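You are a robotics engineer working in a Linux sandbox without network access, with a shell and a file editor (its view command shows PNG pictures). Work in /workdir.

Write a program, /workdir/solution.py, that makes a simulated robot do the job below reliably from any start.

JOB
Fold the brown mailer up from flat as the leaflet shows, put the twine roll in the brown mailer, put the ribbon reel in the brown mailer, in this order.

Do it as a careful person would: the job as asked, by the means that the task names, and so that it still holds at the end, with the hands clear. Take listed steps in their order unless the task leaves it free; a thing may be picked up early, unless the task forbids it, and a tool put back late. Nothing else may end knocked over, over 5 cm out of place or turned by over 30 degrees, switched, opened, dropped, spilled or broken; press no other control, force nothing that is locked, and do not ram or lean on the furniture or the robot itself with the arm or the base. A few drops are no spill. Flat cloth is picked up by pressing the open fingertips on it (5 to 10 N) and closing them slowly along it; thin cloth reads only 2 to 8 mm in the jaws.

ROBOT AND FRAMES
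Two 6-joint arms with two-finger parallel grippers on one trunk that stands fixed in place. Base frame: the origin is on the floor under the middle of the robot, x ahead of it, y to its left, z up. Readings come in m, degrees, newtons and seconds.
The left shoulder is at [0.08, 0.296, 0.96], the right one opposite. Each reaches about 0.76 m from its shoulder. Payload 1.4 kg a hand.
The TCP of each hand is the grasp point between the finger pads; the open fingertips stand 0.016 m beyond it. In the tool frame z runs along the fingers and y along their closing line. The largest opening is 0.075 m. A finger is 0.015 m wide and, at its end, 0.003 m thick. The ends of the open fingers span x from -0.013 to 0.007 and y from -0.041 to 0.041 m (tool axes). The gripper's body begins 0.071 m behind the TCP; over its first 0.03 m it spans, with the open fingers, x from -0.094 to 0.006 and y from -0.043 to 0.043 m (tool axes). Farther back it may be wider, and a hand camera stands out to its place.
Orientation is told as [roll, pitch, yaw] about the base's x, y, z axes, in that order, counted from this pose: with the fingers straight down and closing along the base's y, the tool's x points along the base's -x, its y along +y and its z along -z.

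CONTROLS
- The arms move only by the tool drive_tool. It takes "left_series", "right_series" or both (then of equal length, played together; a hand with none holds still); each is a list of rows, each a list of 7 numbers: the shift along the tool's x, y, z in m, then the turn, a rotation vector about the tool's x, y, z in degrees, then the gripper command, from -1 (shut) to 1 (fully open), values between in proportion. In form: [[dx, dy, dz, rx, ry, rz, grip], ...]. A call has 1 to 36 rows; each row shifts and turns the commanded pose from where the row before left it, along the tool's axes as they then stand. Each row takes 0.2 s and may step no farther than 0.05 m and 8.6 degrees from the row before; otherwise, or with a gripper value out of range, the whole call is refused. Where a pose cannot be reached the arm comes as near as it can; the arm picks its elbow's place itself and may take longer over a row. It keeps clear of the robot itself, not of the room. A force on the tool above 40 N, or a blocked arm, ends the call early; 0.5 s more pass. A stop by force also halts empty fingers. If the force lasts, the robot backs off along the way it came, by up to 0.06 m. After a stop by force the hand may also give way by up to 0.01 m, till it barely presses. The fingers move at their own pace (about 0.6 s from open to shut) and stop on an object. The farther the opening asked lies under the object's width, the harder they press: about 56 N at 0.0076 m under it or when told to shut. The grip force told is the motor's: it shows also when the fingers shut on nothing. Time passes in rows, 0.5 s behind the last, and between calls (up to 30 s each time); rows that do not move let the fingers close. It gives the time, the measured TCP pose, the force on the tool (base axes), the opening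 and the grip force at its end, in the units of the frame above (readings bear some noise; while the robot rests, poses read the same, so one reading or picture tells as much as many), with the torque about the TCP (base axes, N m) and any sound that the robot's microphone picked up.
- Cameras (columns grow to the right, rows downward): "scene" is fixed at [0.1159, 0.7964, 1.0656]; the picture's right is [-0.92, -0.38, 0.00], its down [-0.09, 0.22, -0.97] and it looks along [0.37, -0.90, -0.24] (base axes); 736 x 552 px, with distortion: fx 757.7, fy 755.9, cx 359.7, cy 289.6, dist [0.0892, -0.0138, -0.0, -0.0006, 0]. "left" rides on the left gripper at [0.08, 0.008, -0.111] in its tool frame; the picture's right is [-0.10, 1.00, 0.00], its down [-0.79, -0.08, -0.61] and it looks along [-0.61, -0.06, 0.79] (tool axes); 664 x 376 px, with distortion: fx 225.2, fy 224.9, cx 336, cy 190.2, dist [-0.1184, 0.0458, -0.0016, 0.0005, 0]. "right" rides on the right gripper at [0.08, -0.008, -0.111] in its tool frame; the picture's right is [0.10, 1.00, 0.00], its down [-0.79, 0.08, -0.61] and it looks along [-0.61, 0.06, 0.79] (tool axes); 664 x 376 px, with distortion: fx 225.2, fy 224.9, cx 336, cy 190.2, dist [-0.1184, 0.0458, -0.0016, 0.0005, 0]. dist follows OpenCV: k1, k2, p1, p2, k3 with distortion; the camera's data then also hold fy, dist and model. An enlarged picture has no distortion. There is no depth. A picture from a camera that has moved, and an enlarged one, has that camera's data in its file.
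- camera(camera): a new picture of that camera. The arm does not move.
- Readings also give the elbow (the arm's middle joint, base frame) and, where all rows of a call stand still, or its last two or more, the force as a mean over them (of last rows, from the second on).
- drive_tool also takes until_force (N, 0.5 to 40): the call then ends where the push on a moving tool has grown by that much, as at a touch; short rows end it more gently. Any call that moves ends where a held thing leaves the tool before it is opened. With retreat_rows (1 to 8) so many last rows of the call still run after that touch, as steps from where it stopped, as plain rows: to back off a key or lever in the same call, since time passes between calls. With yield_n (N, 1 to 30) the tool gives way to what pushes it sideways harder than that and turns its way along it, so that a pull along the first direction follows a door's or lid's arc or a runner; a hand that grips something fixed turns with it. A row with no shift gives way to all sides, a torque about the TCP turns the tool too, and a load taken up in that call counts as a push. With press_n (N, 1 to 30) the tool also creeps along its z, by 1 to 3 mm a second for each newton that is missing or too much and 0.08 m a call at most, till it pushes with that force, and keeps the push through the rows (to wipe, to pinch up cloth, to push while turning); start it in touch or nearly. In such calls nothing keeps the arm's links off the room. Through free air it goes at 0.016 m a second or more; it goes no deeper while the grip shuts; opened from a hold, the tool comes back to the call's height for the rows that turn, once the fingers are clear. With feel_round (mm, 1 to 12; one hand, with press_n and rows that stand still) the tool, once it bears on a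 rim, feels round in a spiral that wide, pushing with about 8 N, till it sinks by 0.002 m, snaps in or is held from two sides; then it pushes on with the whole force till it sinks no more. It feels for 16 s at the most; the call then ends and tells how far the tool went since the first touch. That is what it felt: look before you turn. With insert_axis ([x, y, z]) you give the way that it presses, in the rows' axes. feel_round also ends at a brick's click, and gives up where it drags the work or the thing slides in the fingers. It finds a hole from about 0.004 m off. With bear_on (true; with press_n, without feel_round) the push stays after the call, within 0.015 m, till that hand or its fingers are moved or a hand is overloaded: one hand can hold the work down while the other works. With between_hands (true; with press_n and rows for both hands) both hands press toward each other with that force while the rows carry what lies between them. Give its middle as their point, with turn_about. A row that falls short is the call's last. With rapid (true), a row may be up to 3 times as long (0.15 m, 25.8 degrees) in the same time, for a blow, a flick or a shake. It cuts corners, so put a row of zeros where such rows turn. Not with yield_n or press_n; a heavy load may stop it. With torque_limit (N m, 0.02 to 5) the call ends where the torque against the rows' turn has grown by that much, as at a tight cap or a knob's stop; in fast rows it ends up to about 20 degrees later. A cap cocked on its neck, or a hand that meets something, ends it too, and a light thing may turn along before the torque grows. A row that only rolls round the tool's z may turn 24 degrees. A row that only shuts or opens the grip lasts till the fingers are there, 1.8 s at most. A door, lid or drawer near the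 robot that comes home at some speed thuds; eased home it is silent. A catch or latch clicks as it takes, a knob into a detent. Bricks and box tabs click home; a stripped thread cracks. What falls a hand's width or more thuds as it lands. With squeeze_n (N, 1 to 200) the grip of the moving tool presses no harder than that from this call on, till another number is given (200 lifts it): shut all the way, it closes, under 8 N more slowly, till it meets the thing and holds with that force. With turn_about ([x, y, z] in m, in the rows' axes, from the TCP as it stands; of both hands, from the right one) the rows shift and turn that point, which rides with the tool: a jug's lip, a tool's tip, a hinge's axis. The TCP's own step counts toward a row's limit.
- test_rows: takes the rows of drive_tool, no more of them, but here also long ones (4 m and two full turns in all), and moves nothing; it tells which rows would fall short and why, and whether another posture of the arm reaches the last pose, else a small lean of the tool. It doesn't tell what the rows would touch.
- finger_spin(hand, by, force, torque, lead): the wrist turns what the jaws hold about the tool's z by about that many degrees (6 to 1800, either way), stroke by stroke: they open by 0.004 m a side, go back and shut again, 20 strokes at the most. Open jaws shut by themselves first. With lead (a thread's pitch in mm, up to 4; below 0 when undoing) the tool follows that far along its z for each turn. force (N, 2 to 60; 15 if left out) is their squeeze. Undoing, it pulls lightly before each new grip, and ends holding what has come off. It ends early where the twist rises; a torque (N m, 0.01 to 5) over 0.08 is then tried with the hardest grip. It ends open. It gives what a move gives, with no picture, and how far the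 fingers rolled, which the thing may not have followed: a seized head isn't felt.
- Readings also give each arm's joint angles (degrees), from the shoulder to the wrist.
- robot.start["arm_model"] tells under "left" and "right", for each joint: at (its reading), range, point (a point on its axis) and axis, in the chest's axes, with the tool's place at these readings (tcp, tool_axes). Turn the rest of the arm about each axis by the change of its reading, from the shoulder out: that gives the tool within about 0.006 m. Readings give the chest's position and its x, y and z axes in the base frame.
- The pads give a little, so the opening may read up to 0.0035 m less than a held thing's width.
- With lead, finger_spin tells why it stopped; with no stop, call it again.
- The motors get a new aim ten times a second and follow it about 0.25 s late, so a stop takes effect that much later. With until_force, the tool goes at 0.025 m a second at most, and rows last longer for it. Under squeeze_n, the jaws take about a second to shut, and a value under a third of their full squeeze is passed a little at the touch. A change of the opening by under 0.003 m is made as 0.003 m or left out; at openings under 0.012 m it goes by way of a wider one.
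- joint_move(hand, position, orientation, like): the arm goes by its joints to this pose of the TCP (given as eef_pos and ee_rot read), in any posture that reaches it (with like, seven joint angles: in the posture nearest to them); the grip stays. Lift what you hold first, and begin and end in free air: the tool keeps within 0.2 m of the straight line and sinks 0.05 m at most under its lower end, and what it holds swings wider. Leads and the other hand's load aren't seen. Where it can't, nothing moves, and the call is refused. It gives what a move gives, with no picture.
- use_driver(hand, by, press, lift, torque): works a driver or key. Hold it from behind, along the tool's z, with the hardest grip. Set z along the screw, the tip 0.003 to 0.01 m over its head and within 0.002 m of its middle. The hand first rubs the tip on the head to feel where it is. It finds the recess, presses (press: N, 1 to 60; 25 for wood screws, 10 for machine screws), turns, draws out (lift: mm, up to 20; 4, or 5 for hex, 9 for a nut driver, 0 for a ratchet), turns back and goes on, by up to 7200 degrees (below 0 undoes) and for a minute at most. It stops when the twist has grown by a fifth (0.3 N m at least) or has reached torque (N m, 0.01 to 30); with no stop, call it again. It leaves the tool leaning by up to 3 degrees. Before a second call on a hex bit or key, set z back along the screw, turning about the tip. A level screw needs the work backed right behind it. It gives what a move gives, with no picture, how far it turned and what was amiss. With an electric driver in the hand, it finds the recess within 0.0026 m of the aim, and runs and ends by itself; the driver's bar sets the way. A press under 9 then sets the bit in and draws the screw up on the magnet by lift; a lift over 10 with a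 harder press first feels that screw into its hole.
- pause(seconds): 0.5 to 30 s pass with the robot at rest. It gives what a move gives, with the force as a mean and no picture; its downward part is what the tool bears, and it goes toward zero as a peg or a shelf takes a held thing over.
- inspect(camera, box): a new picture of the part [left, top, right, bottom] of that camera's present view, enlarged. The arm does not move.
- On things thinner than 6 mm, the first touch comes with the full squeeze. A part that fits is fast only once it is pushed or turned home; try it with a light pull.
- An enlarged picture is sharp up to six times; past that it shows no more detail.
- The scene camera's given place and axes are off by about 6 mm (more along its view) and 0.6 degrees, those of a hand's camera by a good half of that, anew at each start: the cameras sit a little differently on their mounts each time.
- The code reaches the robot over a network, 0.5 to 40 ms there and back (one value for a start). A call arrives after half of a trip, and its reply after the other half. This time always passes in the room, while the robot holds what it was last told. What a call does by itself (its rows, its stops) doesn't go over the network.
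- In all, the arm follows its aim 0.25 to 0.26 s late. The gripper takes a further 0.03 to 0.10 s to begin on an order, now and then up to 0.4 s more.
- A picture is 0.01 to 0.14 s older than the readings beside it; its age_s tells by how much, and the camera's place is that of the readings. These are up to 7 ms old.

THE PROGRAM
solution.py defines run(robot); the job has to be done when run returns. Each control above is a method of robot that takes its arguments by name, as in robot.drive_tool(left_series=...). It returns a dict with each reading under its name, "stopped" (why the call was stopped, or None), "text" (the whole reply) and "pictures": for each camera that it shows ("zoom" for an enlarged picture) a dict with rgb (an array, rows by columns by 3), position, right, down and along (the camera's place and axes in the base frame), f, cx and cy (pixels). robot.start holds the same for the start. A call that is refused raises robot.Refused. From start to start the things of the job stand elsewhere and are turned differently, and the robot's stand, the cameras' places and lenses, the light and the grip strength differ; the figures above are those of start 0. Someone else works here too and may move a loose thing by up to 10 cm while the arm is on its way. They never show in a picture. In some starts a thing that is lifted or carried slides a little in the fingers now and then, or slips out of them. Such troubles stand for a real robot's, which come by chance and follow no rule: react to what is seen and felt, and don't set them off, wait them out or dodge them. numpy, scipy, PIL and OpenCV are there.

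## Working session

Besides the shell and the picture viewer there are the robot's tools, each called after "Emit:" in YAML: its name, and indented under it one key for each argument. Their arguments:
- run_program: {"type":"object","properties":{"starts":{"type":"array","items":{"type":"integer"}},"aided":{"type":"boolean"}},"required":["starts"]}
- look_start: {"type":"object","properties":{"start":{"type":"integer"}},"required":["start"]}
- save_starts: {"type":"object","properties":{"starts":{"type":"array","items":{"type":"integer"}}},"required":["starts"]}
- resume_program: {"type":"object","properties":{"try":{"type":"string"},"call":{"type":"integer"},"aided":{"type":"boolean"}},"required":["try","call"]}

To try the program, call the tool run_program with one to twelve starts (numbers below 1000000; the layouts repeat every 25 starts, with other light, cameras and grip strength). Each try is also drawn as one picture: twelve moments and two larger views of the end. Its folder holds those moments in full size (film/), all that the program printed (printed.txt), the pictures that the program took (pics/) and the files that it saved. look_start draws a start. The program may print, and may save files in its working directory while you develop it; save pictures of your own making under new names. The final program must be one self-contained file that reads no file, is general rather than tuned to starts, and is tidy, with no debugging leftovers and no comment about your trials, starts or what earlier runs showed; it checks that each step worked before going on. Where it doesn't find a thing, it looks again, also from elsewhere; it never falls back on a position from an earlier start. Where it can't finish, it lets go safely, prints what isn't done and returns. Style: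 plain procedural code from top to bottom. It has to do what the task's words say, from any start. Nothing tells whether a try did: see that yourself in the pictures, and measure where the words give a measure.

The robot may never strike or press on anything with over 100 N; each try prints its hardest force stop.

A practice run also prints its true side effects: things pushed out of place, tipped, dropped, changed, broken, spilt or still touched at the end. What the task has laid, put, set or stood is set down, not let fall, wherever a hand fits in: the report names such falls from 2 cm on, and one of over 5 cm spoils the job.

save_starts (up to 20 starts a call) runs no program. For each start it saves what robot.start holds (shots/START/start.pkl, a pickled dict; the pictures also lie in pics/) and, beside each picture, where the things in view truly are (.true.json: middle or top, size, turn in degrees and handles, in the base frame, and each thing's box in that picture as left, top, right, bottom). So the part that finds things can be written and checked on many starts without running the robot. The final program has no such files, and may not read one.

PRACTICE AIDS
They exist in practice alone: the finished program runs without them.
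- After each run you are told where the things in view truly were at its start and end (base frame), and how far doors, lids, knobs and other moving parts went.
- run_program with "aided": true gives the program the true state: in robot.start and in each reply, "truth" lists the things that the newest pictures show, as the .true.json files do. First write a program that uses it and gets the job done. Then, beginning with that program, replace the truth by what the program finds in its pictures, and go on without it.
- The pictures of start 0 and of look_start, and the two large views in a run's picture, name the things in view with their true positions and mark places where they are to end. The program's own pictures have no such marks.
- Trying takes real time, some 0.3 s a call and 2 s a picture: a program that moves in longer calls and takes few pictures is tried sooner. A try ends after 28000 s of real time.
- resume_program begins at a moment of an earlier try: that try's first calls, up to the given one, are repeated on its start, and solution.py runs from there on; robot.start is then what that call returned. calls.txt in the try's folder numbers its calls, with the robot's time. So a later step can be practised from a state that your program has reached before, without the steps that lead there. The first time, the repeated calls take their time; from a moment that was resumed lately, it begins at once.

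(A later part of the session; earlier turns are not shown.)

```bash
cd /workdir && cat src/b_vis.py
```

```text
# ---------------------------------------------------------------- the blank

THICK = 0.003


def make_blank():
    """Panels in mm: u along the box, v toward the lid. Each has its parent, hinge and outline."""
    ear = [(85, 54.4), (127.6, 54.6), (131.3, 58.5), (131.3, 86.5), (106.6, 100.5), (85, 102.2)]
    wing = [(77, 107), (83.9, 108.2), (91.4, 111.7), (99.5, 118.5), (107.6, 128.1), (120.1, 148.7),
            (120, 180.8), (77, 196.6)]
    outer = [(88.2, -51.5), (94, -52.7), (141.3, -52.7), (141.3, 52.7), (94, 52.7), (88.2, 51.5)]
    top = [(141.3, -48.8), (148.2, -48.4), (148.2, 48.4), (141.3, 48.8)]
    inner = [(148.2, -48.4), (197.8, -45.6), (197.8, -10), (200.6, -8), (200.6, 8), (197.8, 10),
             (197.8, 45.6), (148.2, 48.4)]

    def both(half):
        return half + [(-u, v) for u, v in half[::-1] if u]

    parts = {
        'base': (None, (0, 0), (1, 0), both([(88.2, -51.5), (88.2, 51.5)])),
        'front': ('base', (0, -51.5), (-1, 0),
                  both([(0, -93.2), (5.5, -94.6), (9.6, -98.6), (10.9, -104), (85, -104), (85, -51.5)])),
        'back': ('base', (0, 51.5), (1, 0), both([(84.8, 51.5), (84.8, 104.5)])),
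        'lid': ('back', (0, 104.5), (1, 0), both([(77, 104.5), (77, 204.5)])),
        'tuck': ('lid', (0, 204.5), (1, 0),
                 both([(72, 204.5), (72, 228), (70.6, 236.1), (65.8, 243.4), (58.6, 248), (50.6, 249.7)]))}
    for h, s in SIDE.items():
        for name, parent, hinge, shape in (
                ('front ear', 'front', 85, [(u, -v) for u, v in ear]), ('back ear', 'back', 85, ear),
                ('wing', 'lid', 77, wing), ('outer', 'base', 88.2, outer),
                ('top', h + ' outer', 141.3, top), ('inner', h + ' top', 148.2, inner)):
            parts[h + ' ' + name] = parent, (s * hinge, 0), (0, -s), [(s * u, v) for u, v in shape]
    blank = {}
    for name, (parent, point, axis, shape) in parts.items():
        shape = np.array(shape, float)
        if cv2.contourArea(shape.astype(np.float32), True) < 0:
            shape = shape[::-1]
        loops = [shape]
        if name == 'base':
            loops += [A([-1, 1], [1, 1], [1, -1], [-1, -1]) * [2.35, 10.85] + [u, 0] for u in (-81.2, 81.2)]
        loops = [np.c_[loop / 1000, np.full(len(loop), THICK / 2)] for loop in loops]
        points, tangents = [], []
        for loop in loops:
            for a, b in zip(loop, np.roll(loop, -1, 0)):
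                n = max(1, round(np.linalg.norm(b - a) / 0.004))
                points += [a + (b - a) * (i + 0.5) / n for i in range(n)]
                tangents += [unit(b - a)] * n
        blank[name] = dict(parent=parent, point=A(*point, THICK * 500) / 1000, axis=A(*axis, 0), loops=loops,
                           points=np.array(points), tangents=np.array(tangents),
                           chain=blank[parent]['chain'] + [name] if parent else [])
    return blank


BLANK = make_blank()


def panels(X, folds):
    """The pose of every panel, from the base's pose and the folds in degrees."""
    T = {'base': X}
    for name, p in BLANK.items():
        if p['parent']:
            R, t = T[p['parent']]
            Q = rot(*(p['axis'] * folds.get(name, 0.)))
            T[name] = R @ Q, t + R @ (p['point'] - Q @ p['point'])
    return T


# ---------------------------------------------------------------- pictures

def camera_pose(pic):
    return np.stack([pic['right'], pic['down'], pic['along']], 1), np.array(pic['position'])


def corrected(pic, offset, mount):
    """Where the camera of a picture stood, given the arm's joint offsets and the mount's error."""
    R, t = pic['told']
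    if pic['camera'] in HANDS:
        q, (p, Q), _ = pic['arms'][pic['camera']]
        p1, Q1 = shifted(pic['camera'], q, (p, Q), offset)
        R, t = Q1 @ Q.T @ R, p1 + Q1 @ Q.T @ (t - p)
    return R @ rot(*mount[3:]), t + R @ mount[:3] / 1000


def place_camera(pic):
    R, pic['position'] = corrected(pic, S['offset'].get(pic['camera']), S['mount'][pic['camera']])
    pic['right'], pic['down'], pic['along'] = R.T
    return pic


def project(pic, P):
    P = np.atleast_2d(P) - pic['position']
    z = P @ pic['along']
    x, y = P @ pic['right'] / z, P @ pic['down'] / z
    k1, k2, p1, p2 = pic.get('dist', np.zeros(5))[:4]
    r2 = x * x + y * y
    g = 1 + k1 * r2 + k2 * r2 * r2
    x, y = x * g + 2 * p1 * x * y + p2 * (r2 + 2 * x * x), y * g + p1 * (r2 + 2 * y * y) + 2 * p2 * x * y
    return np.stack([pic['f'] * x + pic['cx'], pic.get('fy', pic['f']) * y + pic['cy']], 1)


def in_view(pic, P, margin=0):
    d = np.atleast_2d(P) - pic['position']
    z, q, size = d @ pic['along'], project(pic, P), A(*pic['rgb'].shape[1::-1])
    return ((z > 0.02) & (np.linalg.norm(d, axis=1) < 2.4 * z)
            & np.all((q > margin) & (q < size - 1 - margin), 1))


def sample(image, q):
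    q = np.clip(q, -1e4, 1e4).astype(np.float32)
    grid = q.reshape(q.shape[0], -1, 2)
    return cv2.remap(image, grid[..., 0], grid[..., 1], cv2.INTER_LINEAR,
                     borderMode=cv2.BORDER_REPLICATE).reshape(q.shape[:-1])


def pixels(pic, P):
    """Fixed-point pixels for drawing; what lies beside or behind the camera goes far out of the picture."""
    d = P - pic['position']
    z = d @ pic['along']
    ahead = np.linalg.norm(d - z[:, None] * pic['along'], axis=1) / 2.3 + 1e-3
    return np.round(project(pic, P + np.maximum(ahead - z, 0)[:, None] * pic['along']) * 8).astype(np.int32)


def hand_parts(opening):
    """The hand as convex lumps, in the tool's axes."""
    def block(xs, ys, zs):
        return [(x, y, z) for x in xs for y in ys for z in zs]

    parts = [block((-96, 8), (-48, 48), (-60, -84)), block((-78, -10), (-34, 34), (-84, -200)),
             block((-20, 90), (-6, 6), (-112, -128))]
    for s in (-1, 1):
        levels = [block(xs, (s * opening / 2, s * (opening / 2 + thick)), (z,)) for xs, thick, z in (
            ((-10, 1), 3, 16), ((-33, 4), 14, -15), ((-50, 5), 20, -26), ((-92, 7), 30, -41), ((-92, 7), 30, -60))]
        parts += [a + b for a, b in zip(levels, levels[1:])]
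    return [np.array(part, float) / 1000 for part in parts]


def robot_mask(pic):
    """Where the robot may hide the table."""
    mask = np.zeros(pic['rgb'].shape[:2], np.uint8)
    cube = A(*[(x, y, z) for x in (-1, 1) for y in (-1, 1) for z in (-1, 1)])
    for h, (q, pose, opening) in pic['arms'].items():
        p, R = shifted(h, q, pose, S['offset'][h])
        parts = [part @ R.T + p for part in hand_parts(opening)]
        if h == pic['camera']:
            parts = parts[:2] + parts[3:]
        else:
            points = forward(h, q + S['offset'][h])[2]
            parts += [np.r_[a + 0.032 * cube, b + 0.032 * cube] for a, b in zip(points[1:], points[2:])]
            parts.append((A(0.09, 0, -0.12) + 0.018 * cube) @ R.T + p)
        for part in parts:
            if ((part - pic['position']) @ pic['along']).max() > 0.01:
                cv2.fillConvexPoly(mask, cv2.convexHull(pixels(pic, part)), 1, shift=3)
    spare = int(min(pic['f'] * (0.03 if pic['camera'] in HANDS else 0.006), 30))
    return cv2.dilate(mask, np.ones((2 * spare + 1,) * 2)).astype(np.float32)


def read_colours(pic):
    image = cv2.GaussianBlur(pic['rgb'].astype(np.float32), (0, 0), 0.8)
    L, cast = np.log(image + 3), np.float32(S['cast'].get(pic['camera'], (0, 0)))
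    pic['red'], pic['yellow'] = L[..., 0] - L[..., 1] - cast[0], L[..., 1] - L[..., 2] - cast[1]
    pic['light'] = image.mean(2)
    pic['warm'] = pic['red'] + pic['yellow']
    pic['card'] = np.clip((pic['warm'] + 0.02) / 0.38, 0, 1) * np.clip((0.45 - pic['red']) / 0.18, 0, 1)


def develop(pic, camera):
    pic = {k: np.array(v) if isinstance(v, list) else v for k, v in pic.items()}
    pic.update(camera=camera, told=camera_pose(pic), arms={h: (joints(h), reading(h), width(h)) for h in HANDS})
    place_camera(pic)
    read_colours(pic)
    pic['robot'] = robot_mask(pic)
    return pic


def wait(seconds):
    S['last'] = S['robot'].pause(seconds=seconds)


def look(camera):
    """A picture, taken once the camera's arm has come to rest."""
    for _ in range(4 if camera in HANDS else 0):
        before = reading(camera)[0]
        wait(0.5)
        if np.linalg.norm(reading(camera)[0] - before) < 0.0005:
            break
    reply = S['robot'].camera(camera=camera)
    S['truth'] = reply.get('truth')  # DEV
    return develop(reply['pictures'][camera], camera)


# ---------------------------------------------------------------- fitting the mailer to pictures

def silhouette(pic, T):
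    mask = np.zeros(pic['rgb'].shape[:2], np.uint8)
    for name, (R, t) in T.items():
        loops = [(a[:, None] + (np.roll(a, -1, 0) - a)[:, None] * np.arange(4)[:, None] / 4).reshape(-1, 3)
                 for a in BLANK[name]['loops']]
        for face in (-THICK / 2, THICK / 2):
            cv2.fillPoly(mask, [pixels(pic, (a + A(0, 0, face)) @ R.T + t) for a in loops], 1, shift=3)
    return mask.astype(np.float32)


def find_edges(pic, T, reach):
    """Points of the model's outline, with the card's edge found near each, its normal and its panel."""
    P = np.vstack([BLANK[n]['points'] @ R.T + t for n, (R, t) in T.items()])
    along = np.vstack([BLANK[n]['tangents'] @ R.T for n, (R, t) in T.items()])
    face = np.vstack([np.tile(R[:, 2], (len(BLANK[n]['points']), 1)) for n, (R, t) in T.items()])
    names = np.concatenate([[n] * len(BLANK[n]['points']) for n in T])
    outward = unit(np.cross(along, P - pic['position']))
    outward *= np.sign(np.sum(outward * np.cross(along, face), 1))[:, None]
    P = P + face * np.sign(np.sum(outward * face, 1))[:, None] * THICK / 2
    ok = in_view(pic, P, 4)
    q = np.where(ok[:, None], project(pic, P), 0)
    t = unit(project(pic, P + 1e-4 * along) - q)
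    n = project(pic, P + 1e-4 * outward) - q
    n = unit(n - t * np.sum(n * t, 1)[:, None])
    mask = silhouette(pic, T)
    ok &= (sample(mask, q + 2.5 * n) < 0.3) & (sample(mask, q + 4 * n) < 0.3) & (sample(mask, q - 2 * n) > 0.5)
    P, q, n, t, names = P[ok], q[ok], n[ok], t[ok], names[ok]
    if not len(P):
        return P, q, n, names, names
    due = names[sample(pic['robot'], q) < 0.5]
    k = 8
    s = np.arange(-reach - k / 2, reach + k / 2 + 0.1, 0.5)
    line = q[:, None] + s[:, None] * n[:, None]
    profile = sum(sample(pic['card'], line + j * t[:, None]) for j in (-1.5, 0, 1.5)) / 3
    total, i = np.cumsum(np.c_[np.zeros(len(P)), profile], 1), np.arange(k, len(s) - k)
    drop = ((total[:, i] - total[:, i - k]) - (total[:, i + k + 1] - total[:, i + 1])) / k
    drop[:, :] *= sample(pic['robot'], line[:, i]) < 0.5
    best = i[np.argmax(drop * (1 - 0.3 * (s[i] / reach) ** 2), 1)]
    window = profile[np.arange(len(P))[:, None], best[:, None] + np.arange(-k, k + 1)]
    high, low = window[:, :3].mean(1), window[:, -3:].mean(1)
    part = np.clip((window - low[:, None]) / np.maximum(high - low, 0.05)[:, None], 0, 1)
    edge = q + (s[best] + 0.5 * (part.sum(1) - k - 0.5))[:, None] * n
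    ok = (drop[np.arange(len(P)), best - k] > 0.35) & (high > 0.55)
    ok &= np.all((edge > 4) & (edge < A(*mask.shape[::-1]) - 5), 1)
    return P[ok], edge[ok], n[ok], names[ok], due


def fit(pics, X, folds, loose, spread, reaches=(24, 24, 16, 10, 6, 4, 3, 3)):
    """Fit the pose and the loose folds ({name: degrees of doubt}) to the card's outline.
    spread is the doubt about the pose: three shifts in mm and three turns in degrees."""
    folds, names = dict(folds), list(loose)
    prior = np.r_[A(*spread[:3]) / 1000, np.radians([*spread[3:], *loose.values()])] ** -2.
    moved = np.zeros(len(prior))
    for reach in reaches:
        T, rows, gaps, found, due = panels(X, folds), [], [], [], []
        for pic in pics:
            scale = max(1, pic['f'] / 400)
            P, edge, n, panel, wanted = find_edges(pic, T, int(np.ceil(reach * scale ** (1 if reach > 4 else 0.5))))
            q = project(pic, P)
            G = np.stack([np.sum((project(pic, P + 1e-5 * d) - q) * n, 1) / 1e-5 for d in np.eye(3)], 1)
            J = np.c_[G, np.cross(P - X[1], G), np.zeros((len(P), len(names)))]
            for j, name in enumerate(names):
                R, t = T[name]
                arm = np.cross(R @ BLANK[name]['axis'], P - R @ BLANK[name]['point'] - t)
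                J[:, 6 + j] = np.sum(arm * G, 1) * np.isin(panel, [c for c in BLANK if name in BLANK[c]['chain']])
            rows.append(J / scale)
            gaps.append(np.sum((edge - q) * n, 1) / scale)
            found.append(panel)
            due.append(wanted)
        J, gap, noise, d = np.vstack(rows), np.concatenate(gaps), max(0.6, reach / 6), np.zeros(len(prior))
        for k in range(8):
            w = (1 + ((gap - J @ d) / (noise * (3 if k < 2 else 1))) ** 2) ** (-1. if k < 5 else -2.) / (3 * noise) ** 2
            H = J.T @ (J * w[:, None]) + np.diag(prior)
            d = np.linalg.solve(H, J.T @ (w * gap) - moved * prior)
        moved += d
        X = rot(*np.degrees(d[3:6])) @ X[0], X[1] + d[:3]
        for j, name in enumerate(names):
            folds[name] = folds.get(name, 0.) + np.degrees(d[6 + j])
    found, due, cov = np.concatenate(found)[np.abs(gap - J @ d) < 1.5], np.concatenate(due), np.linalg.inv(H)
    return dict(X=X, folds=folds, cov=cov, hits=len(found), share=len(found) / max(len(due), 1),
                doubt={name: np.degrees(cov[6 + j, 6 + j] ** 0.5) for j, name in enumerate(names)},
                found={name: int(np.sum(found == name)) for name in BLANK},
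                due={name: int(np.sum(due == name)) for name in BLANK})


CELL = 0.004
GRID = np.stack(np.meshgrid(np.arange(0.1, 0.9, CELL), np.arange(-0.6, 0.7, CELL), indexing='ij'), 2)


def from_above(pic, layer, height):
    """A layer of the picture as it lies on a level plane, and which cells are in plain view."""
    P = np.c_[GRID.reshape(-1, 2), np.full(GRID[..., 0].size, TABLE + height)]
    q = project(pic, P).reshape(GRID.shape)
    return sample(layer, q), in_view(pic, P, 2).reshape(GRID.shape[:2]) & (sample(pic['robot'], q) < 0.5)


def search_flat(pic, yaws):
    """Likely poses of the flat blank anywhere on the table, the best first."""
    card, seen = from_above(pic, 2 * pic['card'] - 1, THICK)
    card, found = np.pad(np.where(seen, card, 0).astype(np.float32), 70), []
    for yaw in yaws:
        shape = np.zeros((141, 141), np.uint8)
        for p in BLANK.values():
            corners = (p['loops'][0] @ rot(z=yaw).T)[:, 1::-1] / CELL + 70
            cv2.fillPoly(shape, [np.round(corners * 8).astype(np.int32)], 1, shift=3)
        pattern = 2 * shape.astype(np.float32) - cv2.dilate(shape, np.ones((11, 11)))
        score = cv2.matchTemplate(card, pattern, cv2.TM_CCORR)
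        peak = np.unravel_index(np.argmax(score), score.shape)
        found.append((score[peak], yaw, peak))
    found.sort(reverse=True)
    return [flat_pose(*GRID[peak], yaw) for i, (_, yaw, peak) in enumerate(found)
            if all(abs(wrap(yaw - better[1])) > 6 for better in found[:i])][:4]


def learn_cast(pic, T):
    """The camera's colour cast, from the known colour of the card."""
    card = (cv2.erode(silhouette(pic, T), np.ones((9, 9))) > 0) & (pic['robot'] < 0.5)
    if pic['camera'] not in S['cast'] and card.sum() > 2000:
        S['cast'][pic['camera']] = np.median(pic['red'][card]) - 0.16, np.median(pic['yellow'][card]) - 0.27
```

```bash
cd /workdir && cat src/c_cal.py src/c_find.py; cat tmp/lg.sh; cat tmp/ed.py; cat mk.sh; ls runs | tail -30
```

```text
# ---------------------------------------------------------------- calibration on the flat blank

VIEWS = ((0, 0, 0), (0, -22, 12), (0, 20, 25), (0, 48, 0), (30, 40, 10), (50, 15, 0), (90, -10, 0), (90, -25, 20),
         (80, 0, 25), (45, -10, 20), (0, -5, 28), (-35, 15, 10))
FREE = (20, 20, 20, 5, 5, 5)


def view_pose(h, target, R, distance=0.26):
    """A pose with these axes from which the hand's camera sees the target, fingers well above the table."""
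    sight = R @ A(-0.35, 0, 0.94)
    p = target - distance * sight - R @ A(0.08, 0, -0.111)
    lowest = min((part @ R.T + p)[:, 2].min() for part in hand_parts(0))
    return p + sight / sight[2] * max(0, TABLE + 0.085 - lowest), R


def sight_flat(pic, near=None):
    """The flat blank's pose as this picture alone tells it."""
    yaws = range(0, 360, 4) if near is None else yaw_of(near) + np.arange(-12, 13, 4)
    for X in search_flat(pic, yaws) + ([] if near is None else [near]):
        F = fit([pic], X, {}, {}, FREE)
        if F['hits'] > 90 and F['share'] > 0.75:
            learn_cast(pic, panels(F['X'], {}))
            return F
    return None


def find_flat():
    """The flat blank's pose to within a few centimetres."""
    for h in (None, 'right', 'left'):
        if h:
            approach(h, (*view_pose(h, A(0.48, 0, TABLE), DOWN, 0.33), 0))
        F = sight_flat(look(h or 'scene'))
        if h:
            retire(h)
        if F:
            return flat_pose(*F['X'][1][:2], yaw_of(F['X']))
    return None


def solve_errors(views, X):
    """Joint offsets, camera mounts and the blank's pose that best explain all views of it."""
    weights = [np.linalg.inv(np.linalg.cholesky(F['cov'] + play(pic, F))) for pic, F in views]

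    def unpack(x):
        return (dict(left=x[0:6], right=x[6:12]), dict(left=x[12:18], right=x[18:24], scene=x[24:30]),
                flat_pose(X[1][0] + x[30] / 1000, X[1][1] + x[31] / 1000, yaw_of(X) + x[32]))

    def misfit(x):
        offset, mount, (R, t) = unpack(x)
        out = []
        for (pic, F), weight in zip(views, weights):
            Rc, tc = corrected(pic, offset.get(pic['camera']), mount[pic['camera']])
            Rp, tp = camera_pose(pic)
            Q = Rp @ Rc.T
            out.append(weight @ np.r_[tp + Q @ (t - tc) - F['X'][1], np.radians(rotvec(Q @ R @ F['X'][0].T))])
        prior = np.r_[[0.7, 0.7, 1.5, 2.5, 2.5, 2.5] * 2, [3.5, 3.5, 5, 0.4, 0.4, 0.4] * 2, 6, 6, 10, 0.7, 0.7, 0.7,
                      50, 50, 10]
        return np.r_[np.concatenate(out), x / prior]

    solution = least_squares(misfit, np.zeros(33), loss='soft_l1', f_scale=2.5)
    S['offset'], S['mount'], S['X'] = unpack(solution.x)
    return np.sqrt(np.mean(solution.fun[:-33].reshape(-1, 6) ** 2, 1))


def play(pic, F):
    """How much a camera's place wavers from view to view, as a doubt about what it sees."""
    d = F['X'][1] - pic['position']
    lever = np.eye(6)
    lever[:3, 3:] = np.cross(np.eye(3), d).T
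    return lever @ np.diag(np.r_[[0.0008] * 3, np.radians([0.12] * 3)] ** 2) @ lever.T


def calibrate():
    """Learn the errors of arms and cameras from many views of the flat blank. False if it moved meanwhile."""
    X = find_flat()
    if X is None:
        return False
    first = look('scene')
    views = [(first, sight_flat(first, X))]
    target = np.clip(X[1] + X[0] @ A(0, 0.05, 0), [0.42, -0.08, 0], [0.5, 0.08, 1])
    for h in HANDS:
        s = SIDE[h]
        for az, tilt, lean in VIEWS:
            poses = [view_pose(h, target - k * A(0.02, 0.02 * s, 0), stance(s * az, s * tilt, lean)) for k in range(5)]
            poses = [pose for pose in poses if inverse(h, *pose)[1] > 8]
            if poses and go(h, *swing(h, *poses[0], 0), step=0.045):
                pic = look(h)
                views.append((pic, sight_flat(pic, X)))
        retire(h)
    last = look('scene')
    views.append((last, sight_flat(last, X)))
    if views[0][1] and views[-1][1]:
        before, after = (project(last, BLANK['base']['points'] @ F['X'][0].T + F['X'][1]) for _, F in (views[0], views[-1]))
        if np.linalg.norm(after - before, axis=1).mean() > 2.5:
            return False
    views = [view for view in views if view[1]]
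    if len(views) < 10:
        return False
    misfit = solve_errors(views, X)
    print('misfit', np.round(np.sort(misfit)[-4:], 1), len(views))  # DEV
    return all(sum(pic['camera'] == h and m < 3 for (pic, F), m in zip(views, misfit)) >= 5 for h in HANDS)


# ---------------------------------------------------------------- the table and the two things

THINGS = {'twine roll': (0.025, 0.038, 0.005), 'ribbon reel': (0.027, 0.020, 0)}
RING = A(*[(cos(a), sin(a), 0) for a in range(0, 360, 20)])
OVERVIEWS = ((0.33, 0.28, -4), (0.36, 0.28, 28), (0.42, 0.12, 5), (0.42, 0.4, 15))


def ramp(v, low, high):
    return np.clip((v - low) / (high - low), 0, 1)


def prepare(pic):
    """Mark what the robot and the mailer cover in a picture."""
    mailer = silhouette(pic, panels(S['X'], S['folds']))
    pic['covered'] = np.maximum(pic['robot'], cv2.dilate(mailer, np.ones((7, 7))))
    return pic


def likeness(pic, name, places, gap):
    """From 0 to 1, how much the picture looks as if the thing stood at each of the places."""
    radius, height, rounding = THINGS[name]
    foot = np.c_[places, np.full(len(places), TABLE)][:, None]
    behind = np.sum((pic['position'] - foot) * RING, 2) < radius
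    level = foot + A(0, 0, 1) * np.where(behind, height - rounding, rounding)[..., None]
    points = np.stack([level + (radius - gap) * RING, level + (radius + gap) * RING,
                       foot + A(0, 0, height) + 0.45 * radius * RING], 1)
    q = project(pic, points.reshape(-1, 3)).reshape(*points.shape[:3], 2)
    seen = in_view(pic, points.reshape(-1, 3), 2).reshape(q.shape[:3]) & (sample(pic['covered'], q) < 0.5)
    red, yellow, light = (sample(pic[k], q).transpose(1, 0, 2) for k in ('red', 'yellow', 'light'))
    light = np.log(light + 3)
    contrast = np.sqrt((red[0] - red[1]) ** 2 + (yellow[0] - yellow[1]) ** 2 + 0.04 * (light[0] - light[1]) ** 2)
    outline = ramp(contrast, 0.03, 0.1) * ramp(red[1], 0.04, 0) * ramp(yellow[1], 0.25, 0.18)
    if name == 'twine roll':
        top = ramp(red[2] + yellow[2], 0.15, 0.27) * ramp(red[2], 0.35, 0.28) * ramp(red[2], 0.03, 0.08)
    else:
        top = ramp(light[2] - np.median(light[1], 1)[:, None], -0.05, 0.15) * ramp(red[2], -0.025, 0)
        top *= ramp(yellow[2], 0.2, 0.15) * ramp(yellow[2], 0, 0.035)
    return np.prod([np.mean(valid * score, 1) / np.maximum(np.mean(valid, 1), 0.75)
                    for valid, score in ((seen[:, 0] & seen[:, 1], outline), (seen[:, 2], top))], 0)


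def spot(pic, name, near=None):
    """How well the thing is seen, and where on the table."""
    places = GRID[::2, ::2].reshape(-1, 2)
    places = places[(np.abs(places[:, 0] - 0.48) < 0.3) & (np.abs(places[:, 1]) < 0.56)]
    if near is not None:
        places = places[np.linalg.norm(places - near, axis=1) < 0.15]
    coarse = likeness(pic, name, places, 0.008)
    steps = np.arange(-0.012, 0.0121, 0.001)
    around = places[np.argmax(coarse)] + np.stack(np.meshgrid(steps, steps), 2).reshape(-1, 2)
    fine = likeness(pic, name, around, 0.004)
    return (coarse.max() + fine.max()) / 2, np.average(around, 0, np.maximum(fine - 0.85 * fine.max(), 0) + 1e-9)


def overview(h, x, y, lean):
    approach(h, (A(x, -SIDE[h] * y, 1), stance(0, 0, lean), 0))
    return prepare(look(h))


def find_thing(name, pics=()):
    """Note where a thing stands, looking from more and more places until it is plainly seen."""
    found = [spot(pic, name) for pic in pics]
    for view in OVERVIEWS[2 if pics else 0:]:
        for h in HANDS if name == 'twine roll' else HANDS[::-1]:
            if not any(score > 0.8 for score, _ in found):
                found.append(spot(overview(h, *view), name))
                retire(h)
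    score, place = max(found, key=lambda sighting: sighting[0])
    print('found', name, np.round([f[0] for f in found], 2), place * 1000, titem(name))  # DEV
    S['at'][name] = place
    return score > 0.6


def area(shapes):
    """The cells of the grid under these outlines."""
    mask = np.zeros(GRID.shape[:2], np.uint8)
    for shape in shapes:
        cv2.fillPoly(mask, [np.round((shape[:, 1::-1] - GRID[0, 0, ::-1]) / CELL * 8).astype(np.int32)], 1, shift=3)
    return mask > 0


def cell(places):
    index = np.round((places[..., :2] - GRID[0, 0]) / CELL).astype(int)
    return tuple(np.clip(index, 0, A(*GRID.shape[:2]).astype(int) - 1).T)


def footprint(X, folds):
    return [BLANK[name]['loops'][0] @ R.T + t for name, (R, t) in panels(X, folds).items()]


def distance_to(cells):
    return cv2.distanceTransform((~cells).astype(np.uint8), cv2.DIST_L2, 5) * CELL


def table_colours(pics):
    """The colours of the table's plane as most pictures show them, its brightness being 1."""
    views = []
    for pic in pics:
        covered, seen = from_above(pic, pic['covered'], 0)
        layers = np.array([from_above(pic, pic[k], 0)[0] for k in ('red', 'yellow', 'light')])
        seen &= covered < 0.5
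        middle = seen & (np.abs(GRID[..., 0] - 0.48) < 0.14) & (np.abs(GRID[..., 1]) < 0.27)
        if middle.any():
            layers[2] /= np.median(layers[2][middle])
            views.append(np.where(seen, layers, np.inf))
    views = np.sort(views, 0)
    return np.take_along_axis(views, np.maximum(np.isfinite(views).sum(0) - 1, 0)[None] // 2, 0)[0]


def survey(pics):
    """Find the table's edges and the leaflet that stands at its back."""
    red, yellow, light = table_colours(pics)
    x, y, seen = GRID[:, 0, 0], GRID[0, :, 1], np.isfinite(red)
    for place in S['at'].values():
        seen &= np.linalg.norm(GRID - place, axis=2) > 0.06
    foreign = seen & ((np.abs(red + 0.05) > 0.1) | (np.abs(yellow + 0.025) > 0.1))

    def share(cells, band, axis):
        return np.compress(band, cells, axis).sum(axis) / np.maximum(np.compress(band, seen, axis).sum(axis), 6)

    near = x[(x < 0.45) & (share(foreign, np.abs(y) < 0.25, 1) > 0.6)].max(initial=x[seen.any(1)][0])
    left = y[(y > 0.2) & (share(foreign, np.abs(x - near - 0.2) < 0.15, 0) > 0.7)].min(initial=0.6)
    floor = share(seen & (red > 0.3), np.abs(x - near - 0.06) < 0.04, 0) > 0.5
    right = y[(y < -0.15) & floor].max(initial=-1)
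    right = right if right > -1 else min(place[1] for place in S['at'].values()) - 0.05
    white = seen & (light > 1.35) & (red + yellow > 0) & (GRID[..., 0] > near + 0.3) & (y > right) & (y < left)
    white = cv2.morphologyEx(white.astype(np.uint8), cv2.MORPH_OPEN, np.ones((2, 6))) > 0
    S['leaflet'] = np.maximum.accumulate(white, 0)
    S['edges'] = near, x[white.any(1)].min(initial=0.8), right, left


# ---------------------------------------------------------------- keeping track of the mailer

def match(pic, X, folds):
    loose = {name: 10 for name, angle in folds.items() if angle and not name.endswith('ear')}
    return fit([pic], X, folds, loose, (10, 10, 1.5, 0.3, 0.3, 4), (16, 12, 8, 6, 4, 3, 3))


def merit(F):
    return F['hits'] * (1.5 - 0.5 / max(F['share'], 0.01))


def search_near(pic):
    """Poses within about 12 cm of the last known one whose outline covers the most card."""
    card, steps = (2 * pic['card'] - 1) * (1 - pic['robot']), np.arange(-0.12, 0.121, 0.024)
    poses = [flat_pose(S['X'][1][0] + dx, S['X'][1][1] + dy, yaw_of(S['X']) + turn)
             for dx in steps for dy in steps for turn in (-20, 0, 20)]
    return sorted(poses, key=lambda X: -np.sum(card * silhouette(pic, panels(X, S['folds']))))[:4]


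def observe(h, *guesses):
    """Update the mailer's pose from a new picture, and note how its flaps are seen to stand.
    The guesses are other ways that they may stand. Tells how far it lay from where it was thought to be."""
    states = [{**S['folds'], **guess} for guess in ({}, *guesses)]
    for camera in (h, 'scene', OTHER[h]):
        pic = look(camera)
        best = max((match(pic, S['X'], folds) for folds in states), key=merit)
        if best['share'] < 0.7 and not S['pins']:
            poses = search_near(pic) if S['folds'] else search_flat(pic, range(0, 360, 4))
            best = max([best] + [match(pic, X, folds) for X in poses for folds in states], key=merit)
        told(pic, best)  # DEV
        if best['share'] > 0.55 and best['hits'] > 40:
            moved = np.linalg.norm((best['X'][1] - S['X'][1])[:2])
            S['X'], S['seen'] = flat_pose(*best['X'][1][:2], yaw_of(best['X'])), best['folds']
            return moved
    raise Stuck('the mailer is no longer seen as it should stand')


def adopt(*flaps):
    """Take these flaps to stand as they were last seen. Gives the first one's angle."""
    S['folds'].update({flap: S['seen'][flap] for flap in flaps if flap in S['seen']})
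    return S['folds'].get(flaps[0], 0)
#!/bin/bash
# lg.sh RUN FROM TO "starts" [exclude regex] [width]
for s in $4; do echo "=== $s"; sed -n "/MARK $2/,/MARK $3/p" runs/$1_start$s/log.txt | grep -v "^found\|^misfit\|MARK\|${5:-XXXX}" | sed 's/np.float64//; s/ t0//; s/|  |/|/; s/stopped in row//; s/the held thing left the tool.*/HELD/; s/  */ /g' | cut -c1-${6:-110} ; done
def sub(path, old, new, cnt=1):
    s=open(path).read(); assert s.count(old)>=1, (path, old[:60]); open(path,'w').write(s.replace(old,new) if cnt==0 else s.replace(old,new,cnt))
def between(path, a, b, new):
    s=open(path).read(); assert a in s,(path,a); i=s.index(a); j=s.index(b,i) if b else len(s); open(path,'w').write(s[:i]+new+s[j:])
#!/bin/bash
cat /workdir/src/[a-x]_*.py $1 > /workdir/solution.py
054_start9
055_start4
056_start0
056_start1
056_start10
056_start14
056_start18
056_start19
056_start2
056_start21
056_start23
056_start4
056_start5
056_start6
057_start0
057_start11
057_start12
057_start18
057_start19
057_start2
057_start21
057_start3
057_start4
057_start7
057_start8
057_start9
058_start3
059_start21
060_start19
060_start9
```

```bash
cd /workdir && tmp/lg.sh 057 ears twine "0 2 21" "SEE\|  (-\|  roll\|  deep" 130
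```

```text
=== 0
 around | M[2,0,-1] y0 l:[28,84,38] f[-3,2,0]
 on ear w2.0 | lbe90 | l:[30,84,37] f[-1,1,0]
 swung | B84 | l:[17,85,27] f[-1,1,6]
clamp w2.0 | l:[11,83,19] f[-2,0,18]
unpin | 
 clamped w2.8 d3.7 | ro20 rt9 ri14 | M[-7,-1,0] y-4 r:[-9,-46,21] f[0,-1,0]
 lifted w2.8 | ro31 rt58 ri8 | M[-5,1,1] y-2 t1 r:[-2,-40,34] f[2,0,-4]
top | rt50 ri15 | M[-5,1,0] y-2 r:[-13,-49,98] f[0,0,-3]
 shut 12 w16.5 | rfe90 rbe89 ro89 rt90 ri73 | r:[4,10,32] f[3,3,2]
 shut 25 w15.4 | rt85 ri79 | r:[4,11,32] f[0,1,4]
 shut 45 w12.6 | ro90 rt75 ri94 | M[-8,-4,-1] y-5 r:[3,11,33] f[0,1,5]
 down 9 w13.7 | rt73 ri98 | r:[3,10,26] f[-3,-1,14]
 down 15 w13.7 | r:[0,10,21] f[1,0,15]
CUT 5 (right hand): the arm was blocked; the commanded pose []
 down 20 w9.8 | lbe94 rt70 ri110 | M[-6,-3,0] y-4 r:[-1,10,4] f[0,1,0]
 again | ri106 | M[-7,-5,0] y-5 r:[-15,6,20] f[2,0,-4]
 shut 12 w10.6 | B88 ri110 | M[-7,-5,-1] y-5 r:[-16,8,19] f[2,2,2]
 shut 25 w10.6 | r:[-16,8,19] f[2,2,2]
 shut 45 w10.6 | r:[-16,8,19] f[2,2,2]
 down 9 w10.6 | rt73 ri107 | M[-6,-5,-1] y-4 r:[-16,7,16] f[1,1,12]
 down 15 w10.6 | rt74 ri106 | r:[-19,6,8] f[2,2,13]
 down 20 w10.9 | rt77 ri104 | r:[-24,4,-1] f[4,4,14]
 again | rt73 ri106 | M[-6,-5,0] y-4 r:[-20,5,17] f[0,2,-3]
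 shut 12 w10.1 | M[-5,-4,0] y-4 r:[-19,8,16] f[1,2,0]
 shut 25 w10.1 | r:[-19,8,16] f[1,2,0]
 shut 45 w10.1 | r:[-19,8,16] f[1,2,0]
 down 9 w10.4 | M[-5,-4,-1] y-3 r:[-20,6,13] f[-1,0,10]
 down 15 w10.4 | rt76 | r:[-23,5,6] f[3,3,12]
 down 20 w10.4 | ri104 | r:[-27,4,-1] f[2,2,15]
closed 0 | M[-5,-4,0] y-3 
 on top | lfe92 ri102 | M[-3,2,-1] y1 r:[-8,19,56] f[-3,-2,2]
 seat 8 | r:[-9,17,51] f[0,0,9]
 seat 16 | rt79 ri100 | r:[-13,16,48] f[0,-1,16]
seated | M[-3,2,0] y1 
clamp wall w8.7 | ri102 | M[-3,1,-1] y1 r:[-6,2,15] f[-2,-1,19]
unpin | lbe88 | M[-3,1,0] y1 
 clamped w2.8 d3.4 | lo29 lt12 li1 | l:[5,-43,26] f[1,-1,2]
 lifted w2.8 | F86 lo27 lt64 li6 rt80 | M[2,-1,1] y1 t1 l:[5,-43,37] f[-1,-3,-3] heard: click
top | F88 lo10 lt54 li13 | M[2,-1,0] y1 t1 l:[18,-50,99] f[-3,0,-2]
 shut 12 w19.9 | lfe90 li61 | l:[6,8,28] f[0,1,5]
 shut 25 w19.3 | lt96 li64 | l:[6,9,28] f[-1,1,5]
 shut 45 w17.6 | lt89 li73 | l:[6,9,28] f[1,0,6]
 down 9 w19.0 | lo89 lt92 li70 | l:[7,9,23] f[4,-2,14]
 down 15 w19.6 | l:[9,10,20] f[2,0,18]
 down 20 w20.7 | l:[12,11,13] f[0,1,18]
CUT 5 (left hand): HELD
 again | lt71 li102 | M[3,0,0] y-0 t1 l:[6,5,24] f[-1,0,0]
 shut 12 w8.7 | li109 | M[3,0,0] y-0 l:[7,6,23] f[0,-1,1]
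 shut 25 w8.7 | l:[7,6,23] f[0,-1,1]
 shut 45 w8.7 | l:[7,6,23] f[0,-1,1]
 down 9 w8.7 | M[3,0,-1] y-0 l:[9,6,19] f[0,1,12]
 down 15 w8.7 | l:[11,6,16] f[1,0,17]
 down 20 w8.7 | l:[15,6,13] f[0,1,20]
 again | lt77 li102 | M[3,0,0] y-0 t1 l:[9,3,23] f[0,0,-1]
 shut 12 w9.0 | lt78 | M[3,0,0] y-0 l:[13,5,20] f[-1,1,1]
 shut 25 w9.0 | l:[13,5,20] f[-1,1,1]
 shut 45 w9.0 | l:[13,5,20] f[-1,1,1]
 down 9 w9.0 | M[3,0,-1] y-0 l:[14,5,16] f[3,-1,13]
 down 15 w9.0 | lt81 li100 | l:[16,6,14] f[4,-2,17] heard: click
closed 1 | F89 rt82 | M[3,0,0] y-0 t1 
 on top | lt83 li96 ri98 | M[2,-2,0] y-0 l:[6,21,61] f[3,-1,2]
 seat 8 | lt85 li94 | M[2,-2,-1] y-0 l:[7,18,51] f[0,1,8]
 seat 16 | lt95 li84 | l:[9,17,46] f[-2,1,14]
seated | M[2,-2,0] y-0 
unpin | M[3,-2,-1] y-0 
sight twine roll 1.0 [453.21 408.18] true[453, 403, 19] tilt0
 low 0.93 [451.94 405.81] true[453, 403, 19] tilt0
gripped twine roll w49.0 true[453, 405, 19] tilt0 | l:[-1,-1,25] f[0,1,0]
over box w49.0 true[460, 48, 88] tilt0 | l:[-6,39,96] f[-7,4,-1]
set down w49.0 true[474, 42, 22] tilt0 | l:[8,35,30] f[-1,0,1]
put true[474, 42, 22] tilt0 | 
inside twine roll 236 9226
=== 2
 around | M[1,2,-1] y1 l:[28,86,35] f[-3,1,2]
 on ear w2.2 | lbe90 | l:[29,85,35] f[-3,1,0]
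 swung | B84 | l:[17,86,23] f[-1,-1,4]
clamp w2.2 | B86 | l:[13,88,19] f[0,1,17]
unpin | M[1,3,0] y1 
 clamped w2.8 d3.2 | ro26 rt14 ri1 | M[-3,1,0] y0 r:[-6,-43,26] f[-1,-2,1]
 lifted w2.8 | lfe96 ro32 rt60 ri6 | M[-2,0,1] y-1 t1 r:[-6,-41,37] f[1,-1,-3]
top | rt54 ri11 | M[-2,0,0] y-1 t1 r:[-16,-49,100] f[0,-1,-2]
 shut 12 w17.1 | rt81 ri85 | r:[-7,8,24] f[0,0,3]
 shut 25 w9.8 | rt69 ri110 | r:[-7,4,24] f[-4,-3,4]
 shut 45 w9.8 | r:[-7,4,24] f[-4,-3,4]
 down 9 w9.5 | rfe90 rt80 ri100 | r:[-10,5,13] f[0,0,10]
 down 15 w9.5 | r:[-16,4,3] f[3,1,10]
 down 20 w9.5 | r:[-17,4,2] f[1,3,14]
 again | M[-3,-1,0] y0 r:[-10,3,22] f[0,0,-2]
 shut 12 w9.2 | r:[-11,4,22] f[-1,-1,2]
 shut 25 w9.2 | r:[-11,4,22] f[-1,-1,2]
 shut 45 w9.2 | r:[-11,4,22] f[-1,-1,2]
 down 9 w9.0 | M[-3,-1,-1] y0 r:[-12,4,19] f[-4,-2,15]
 down 15 w9.0 | r:[-13,5,17] f[-1,-1,21]
 down 20 w9.0 | r:[-16,3,15] f[-2,-1,23]
 again | M[-3,-1,0] y0 r:[-10,3,24] f[0,0,0]
 shut 12 w9.2 | r:[-11,4,22] f[-1,-1,3]
 shut 25 w9.2 | r:[-11,4,22] f[-1,-1,3]
 shut 45 w9.2 | r:[-11,4,22] f[-1,-1,3]
 down 9 w9.5 | M[-3,-1,-1] y0 r:[-12,4,13] f[-1,0,9] heard: click
closed 1 | M[-3,-1,0] y0 
 on top | ri99 | M[-2,0,0] y-0 r:[-6,21,61] f[0,0,3]
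 seat 8 | M[-2,0,-1] y-0 r:[-9,18,53] f[1,-1,9]
 seat 16 | rt83 ri96 | r:[-11,17,51] f[0,0,16]
seated | M[-2,0,0] y-0 
clamp wall w8.7 | M[-2,0,-1] y-0 r:[-10,4,14] f[2,2,18]
unpin | F87 B87 lfe94 lbe84 | M[-2,0,0] y-0 
 clamped w3.1 d3.9 | lt12 li5 | M[2,2,0] y-0 t1 l:[9,-45,22] f[0,0,1]
 lifted w2.8 | lo27 lt63 li7 rbe90 | M[2,1,1] y1 t1 l:[10,-44,32] f[-1,-1,-3]
top | lt54 li14 | M[2,1,0] y1 l:[16,-50,99] f[1,-1,-2]
 shut 12 w19.9 | lfe90 li61 | l:[5,8,24] f[-1,2,3]
 shut 25 w19.0 | lt94 li66 | l:[5,9,24] f[-1,2,4]
 shut 45 w17.4 | lt87 li75 | l:[5,8,25] f[0,0,4]
 down 9 w18.5 | lt90 li73 | l:[7,8,23] f[2,-1,16]
 down 15 w20.7 | l:[8,8,16] f[0,0,15]
 down 20 w22.1 | l:[11,8,9] f[0,0,17]
CUT 5 (left hand): HELD
 again | lt88 li76 rt87 ri93 | M[2,2,1] y-1 t1 l:[6,11,22] f[0,-1,0]
 shut 12 w18.5 | lt85 li80 | M[2,1,1] y-1 t1 l:[6,8,21] f[-1,1,0]
 shut 25 w9.0 | lt70 li110 | M[2,1,0] y0 l:[7,5,20] f[2,-2,-1]
 shut 45 w9.0 | l:[7,5,20] f[2,-2,-1]
 down 9 w8.7 | M[2,1,-1] y0 l:[9,4,18] f[1,0,12]
 down 15 w8.7 | l:[9,3,17] f[2,-1,20]
 down 20 w8.7 | lt74 li107 | l:[12,0,15] f[0,-1,23]
 again | lt77 li102 | M[2,1,0] y0 l:[10,2,24] f[0,0,-2]
 shut 12 w9.2 | lt79 | M[2,1,-1] y0 l:[11,3,22] f[1,0,2]
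 shut 25 w9.2 | l:[11,3,22] f[1,0,2]
 shut 45 w9.2 | l:[11,3,22] f[1,0,2]
 down 9 w9.5 | F89 lt86 li95 | l:[12,3,12] f[0,0,9] heard: click
closed 1 | M[2,1,0] y0 
 on top | M[2,1,-1] y0 l:[12,17,50] f[1,0,4]
 seat 8 | lt90 li89 | l:[12,17,48] f[1,1,9]
 seat 16 | lt95 li84 | l:[14,15,45] f[1,1,16]
seated | M[2,1,0] y0 
unpin | B89 ri91 | M[2,1,-1] y0 
sight twine roll 1.0 [586.18 203.91] true[592, 200, 19] tilt0
 low 0.95 [582.45 203.21] true[592, 200, 19] tilt0
gripped twine roll w49.3 true[593, 199, 19] tilt0 | l:[1,-2,26] f[0,0,0]
over box w49.3 true[420, 14, 84] tilt1 | l:[-8,37,94] f[0,3,-2]
set down w49.3 true[436, 11, 22] tilt0 | M[2,2,-1] y0 l:[8,35,31] f[-4,2,2]
put true[436, 11, 22] tilt0 | 
inside twine roll 155 10178
=== 21
 around | l:[28,88,35] f[-2,1,-1]
 on ear w2.2 | lbe89 | l:[30,85,34] f[2,-1,0]
 swung | B85 | l:[18,85,22] f[0,-1,4]
clamp w2.2 | B87 | l:[13,88,17] f[-2,0,17]
unpin | M[2,1,0] y-0 
 clamped w2.8 d4.8 | ro33 rt7 ri0 | M[-2,1,-1] y-1 r:[-9,-40,29] f[1,-3,5]
 lifted w2.8 | ro34 rt60 ri6 | M[-3,1,0] y-1 t1 r:[-8,-41,37] f[2,-2,-3]
top | rt49 ri14 | M[-3,1,0] y-1 r:[-16,-49,102] f[5,1,-2]
 shut 12 w14.8 | rfe92 rt74 ri95 | r:[-9,7,25] f[0,0,4]
 shut 25 w8.7 | rfe90 rt69 ri111 | r:[-8,4,25] f[0,0,4]
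 shut 45 w8.7 | r:[-8,4,25] f[0,0,4]
 down 9 w9.2 | r:[-9,4,14] f[0,0,10]
 down 15 w9.2 | r:[-14,3,6] f[3,2,8]
 down 20 w9.2 | r:[-18,3,2] f[3,1,13]
 again | ro89 rt66 ri99 | M[-3,-1,0] y-0 r:[-9,8,25] f[1,1,-1]
 shut 12 w8.7 | rt70 ri111 | r:[-9,4,23] f[1,1,2]
 shut 25 w8.7 | r:[-9,4,23] f[1,1,2]
 shut 45 w8.7 | r:[-9,4,23] f[1,1,2]
 down 9 w8.7 | M[-3,-1,-1] y-0 r:[-12,5,21] f[-2,-1,15]
 down 15 w8.7 | r:[-12,4,20] f[-1,-1,20]
 down 20 w8.7 | r:[-15,2,17] f[-2,-2,24]
 again | rt66 ri99 | M[-3,-1,0] y-0 r:[-7,8,25] f[0,0,-2]
 shut 12 w9.0 | rt69 ri111 | r:[-8,4,24] f[-2,0,3]
 shut 25 w9.0 | r:[-8,4,24] f[-2,0,3]
 shut 45 w9.0 | r:[-8,4,24] f[-2,0,3]
 down 9 w9.0 | M[-3,-1,-1] y-0 r:[-8,4,15] f[0,-2,11]
 down 15 w9.0 | r:[-13,4,6] f[3,2,10]
 down 20 w9.0 | r:[-15,3,3] f[1,1,14]
closed 0 | rfe87 ro52 rt50 ri66 | M[-3,-1,0] y-0 
 shut 12 w8.7 | ri111 | r:[-13,3,18] f[0,1,2]
 shut 25 w8.7 | r:[-13,3,18] f[0,1,2]
 shut 45 w8.7 | r:[-13,3,18] f[0,1,2]
 down 9 w8.7 | M[-2,-1,-1] y-1 r:[-14,3,15] f[-2,-1,14]
 down 15 w8.7 | r:[-15,2,14] f[-3,-2,19]
 down 20 w8.7 | r:[-17,0,13] f[-2,-1,24]
 again | rt67 ri97 | M[-2,-1,0] y-1 r:[-7,7,25] f[0,1,-2]
 shut 12 w9.0 | rt69 ri111 | r:[-8,4,23] f[-2,0,3]
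 shut 25 w9.0 | r:[-8,4,23] f[-2,0,3]
 shut 45 w9.0 | r:[-8,4,23] f[-2,0,3]
 down 9 w9.2 | rt70 | M[-2,-1,-1] y-1 r:[-8,3,14] f[0,0,10]
 down 15 w9.2 | ri109 | r:[-14,3,4] f[6,2,7]
 down 20 w9.2 | r:[-15,2,2] f[4,1,14]
 again | rt66 ri98 | M[-2,-1,0] y-1 r:[-7,8,24] f[0,1,0]
 shut 12 w8.7 | rt69 ri111 | r:[-8,3,23] f[-1,0,2]
 shut 25 w8.7 | r:[-8,3,23] f[-1,0,2]
 shut 45 w8.7 | r:[-8,3,23] f[-1,0,2]
 down 9 w8.7 | M[-2,-1,-1] y-1 r:[-10,3,21] f[-1,-2,15]
 down 15 w8.7 | r:[-10,3,19] f[-3,-1,21]
 down 20 w8.7 | r:[-14,0,15] f[-2,0,25]
closed 0 | rfe87 ro52 rt50 ri66 | M[-2,-1,0] y-1 
unpin | B74 tuck16 lfe95 lbe84 | M[-3,0,-1] y0 
Stopped, because the tab of the right wall is not in its slot. Not done: fold the mailer, put the twine roll in the mailer, put th
```

```bash
cd /workdir && tmp/lg.sh 060 station XXX "9 19" "SEE" 150; grep -h "MARK" runs/057_start0/log.txt
```

```text
=== 9
ajar front ((-52.0), 0, 0) 12
 press | M[3,0,-1] y-0 r:[-56,12,-1] f[2,3,19]
 top 63.1 7.4 | F4 | M[4,-7,-1] y1 r:[-51,27,-11] f[-1,0,15]
cracked 63.1 | M[4,-5,0] y1 
 press | M[2,2,-1] y0 r:[-56,12,-1] f[1,2,19]
 top 61.7 30.0 | M[2,-3,-1] y0 r:[-52,19,-6] f[5,6,15]
cracked 61.7 | 
 press | M[2,2,-1] y0 r:[-57,12,-2] f[0,3,22]
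 top 63.4 45.1 | F12 | M[3,0,-1] y0 r:[-54,12,-4] f[-3,-3,21]
cracked 63.4 | M[3,1,0] y-1 
 press | M[3,2,-1] y-0 r:[-55,12,-2] f[-2,0,22]
 top 61.9 49.1 | F43 | M[3,3,0] y1 r:[-53,8,-3] f[-2,-4,22]
cracked 61.9 | F20 | M[4,7,0] y-0 
hold | M[2,2,-1] y-0 l:[-27,72,0] f[1,1,19]
 under | r:[-26,-45,8] f[-3,-3,1]
 over F134.9 lfe-1.1 rfe-1.0 | r:[-27,24,22] f[-1,-5,7]
 force 12 F=136.3 F136.3 lfe-3.6 rfe-3.6 | r:[-28,24,20] f[-1,-5,10]
 force 17 F=139.2 F139.2 lfe-9.2 rfe-9.2 | r:[-28,25,19] f[1,-5,13]
 force 22 F=141.1 F141.1 lfe-13.4 rfe-13.4 | r:[-29,25,17] f[0,-5,16]
 force 27 F=144.2 F144.2 lfe-21.3 rfe-21.3 | r:[-30,26,15] f[2,-4,18]
 waited F=147.0 F147.0 lfe-28.8 rfe-28.8 | M[2,3,-1] y-0 r:[-30,27,14] f[2,-4,18]
raised F=87.8 F87.8 lfe-14.1 rfe-14.1 | r:[-25,-70,58] f[0,1,-2]
later F=87.8 | r:[-25,-70,57] f[1,0,0]
unpin | M[2,2,0] y-0 
Stopped, because test. Not done: fold the mailer, put the twine roll in the mailer, put the ribbon reel in the mailer.
=== 19
ajar front ((-52.0), 0, 0) 12
 press | M[2,0,-1] y-0 r:[-56,13,-2] f[-1,2,19]
 top 63.6 38.4 | F11 | M[1,-4,-1] y-0 r:[-55,16,-6] f[-5,-5,16]
cracked 63.6 | M[2,-2,0] y-0 
 press | M[1,2,-1] y0 r:[-57,13,-2] f[2,4,20]
 top 62.4 48.8 | F41 | r:[-56,9,-3] f[-6,-9,19]
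cracked 62.4 | F17 | M[2,4,0] y0 
hold | l:[-28,71,0] f[-1,0,19]
 under | r:[-27,-44,7] f[3,-2,-1]
 over F134.4 | r:[-28,26,22] f[-6,-5,6]
 force 12 F=135.5 F135.5 lfe-2.2 rfe-2.2 | r:[-28,25,20] f[-2,-4,9]
 force 17 F=138.3 F138.3 lfe-7.4 rfe-7.4 | r:[-28,26,18] f[0,-5,11]
 force 22 F=141.5 F141.5 lfe-14.3 rfe-14.3 | r:[-29,27,16] f[-1,-5,15]
 force 27 F=144.8 F144.8 lfe-22.6 rfe-22.6 | r:[-29,28,14] f[-1,-5,19]
 waited F=150.8 F150.8 lfe-44.3 rfe-44.3 | M[1,2,-1] y-1 r:[-29,30,12] f[1,-5,17]
raised F=89.7 F89.7 lfe-22.2 rfe-22.2 | r:[-29,-71,54] f[-1,1,-2]
later F=89.7 | r:[-28,-71,55] f[1,1,-1]
unpin | 
Stopped, because test. Not done: fold the mailer, put the twine roll in the mailer, put the ribbon reel in the mailer.
== MARK ready call 98 t 119.8
== MARK room call 116 t 145.8
== MARK station call 155 t 210.6
== MARK front call 210 t 323.3
== MARK back call 264 t 427.7
== MARK turned call 320 t 501.0
== MARK ajar call 377 t 590.3
== MARK ears call 445 t 743.0
== MARK clamped call 463 t 772.4
== MARK right call 554 t 913.9
== MARK left call 638 t 1048.0
== MARK twine call 663 t 1083.5
== MARK ribbo call 689 t 1118.7
```

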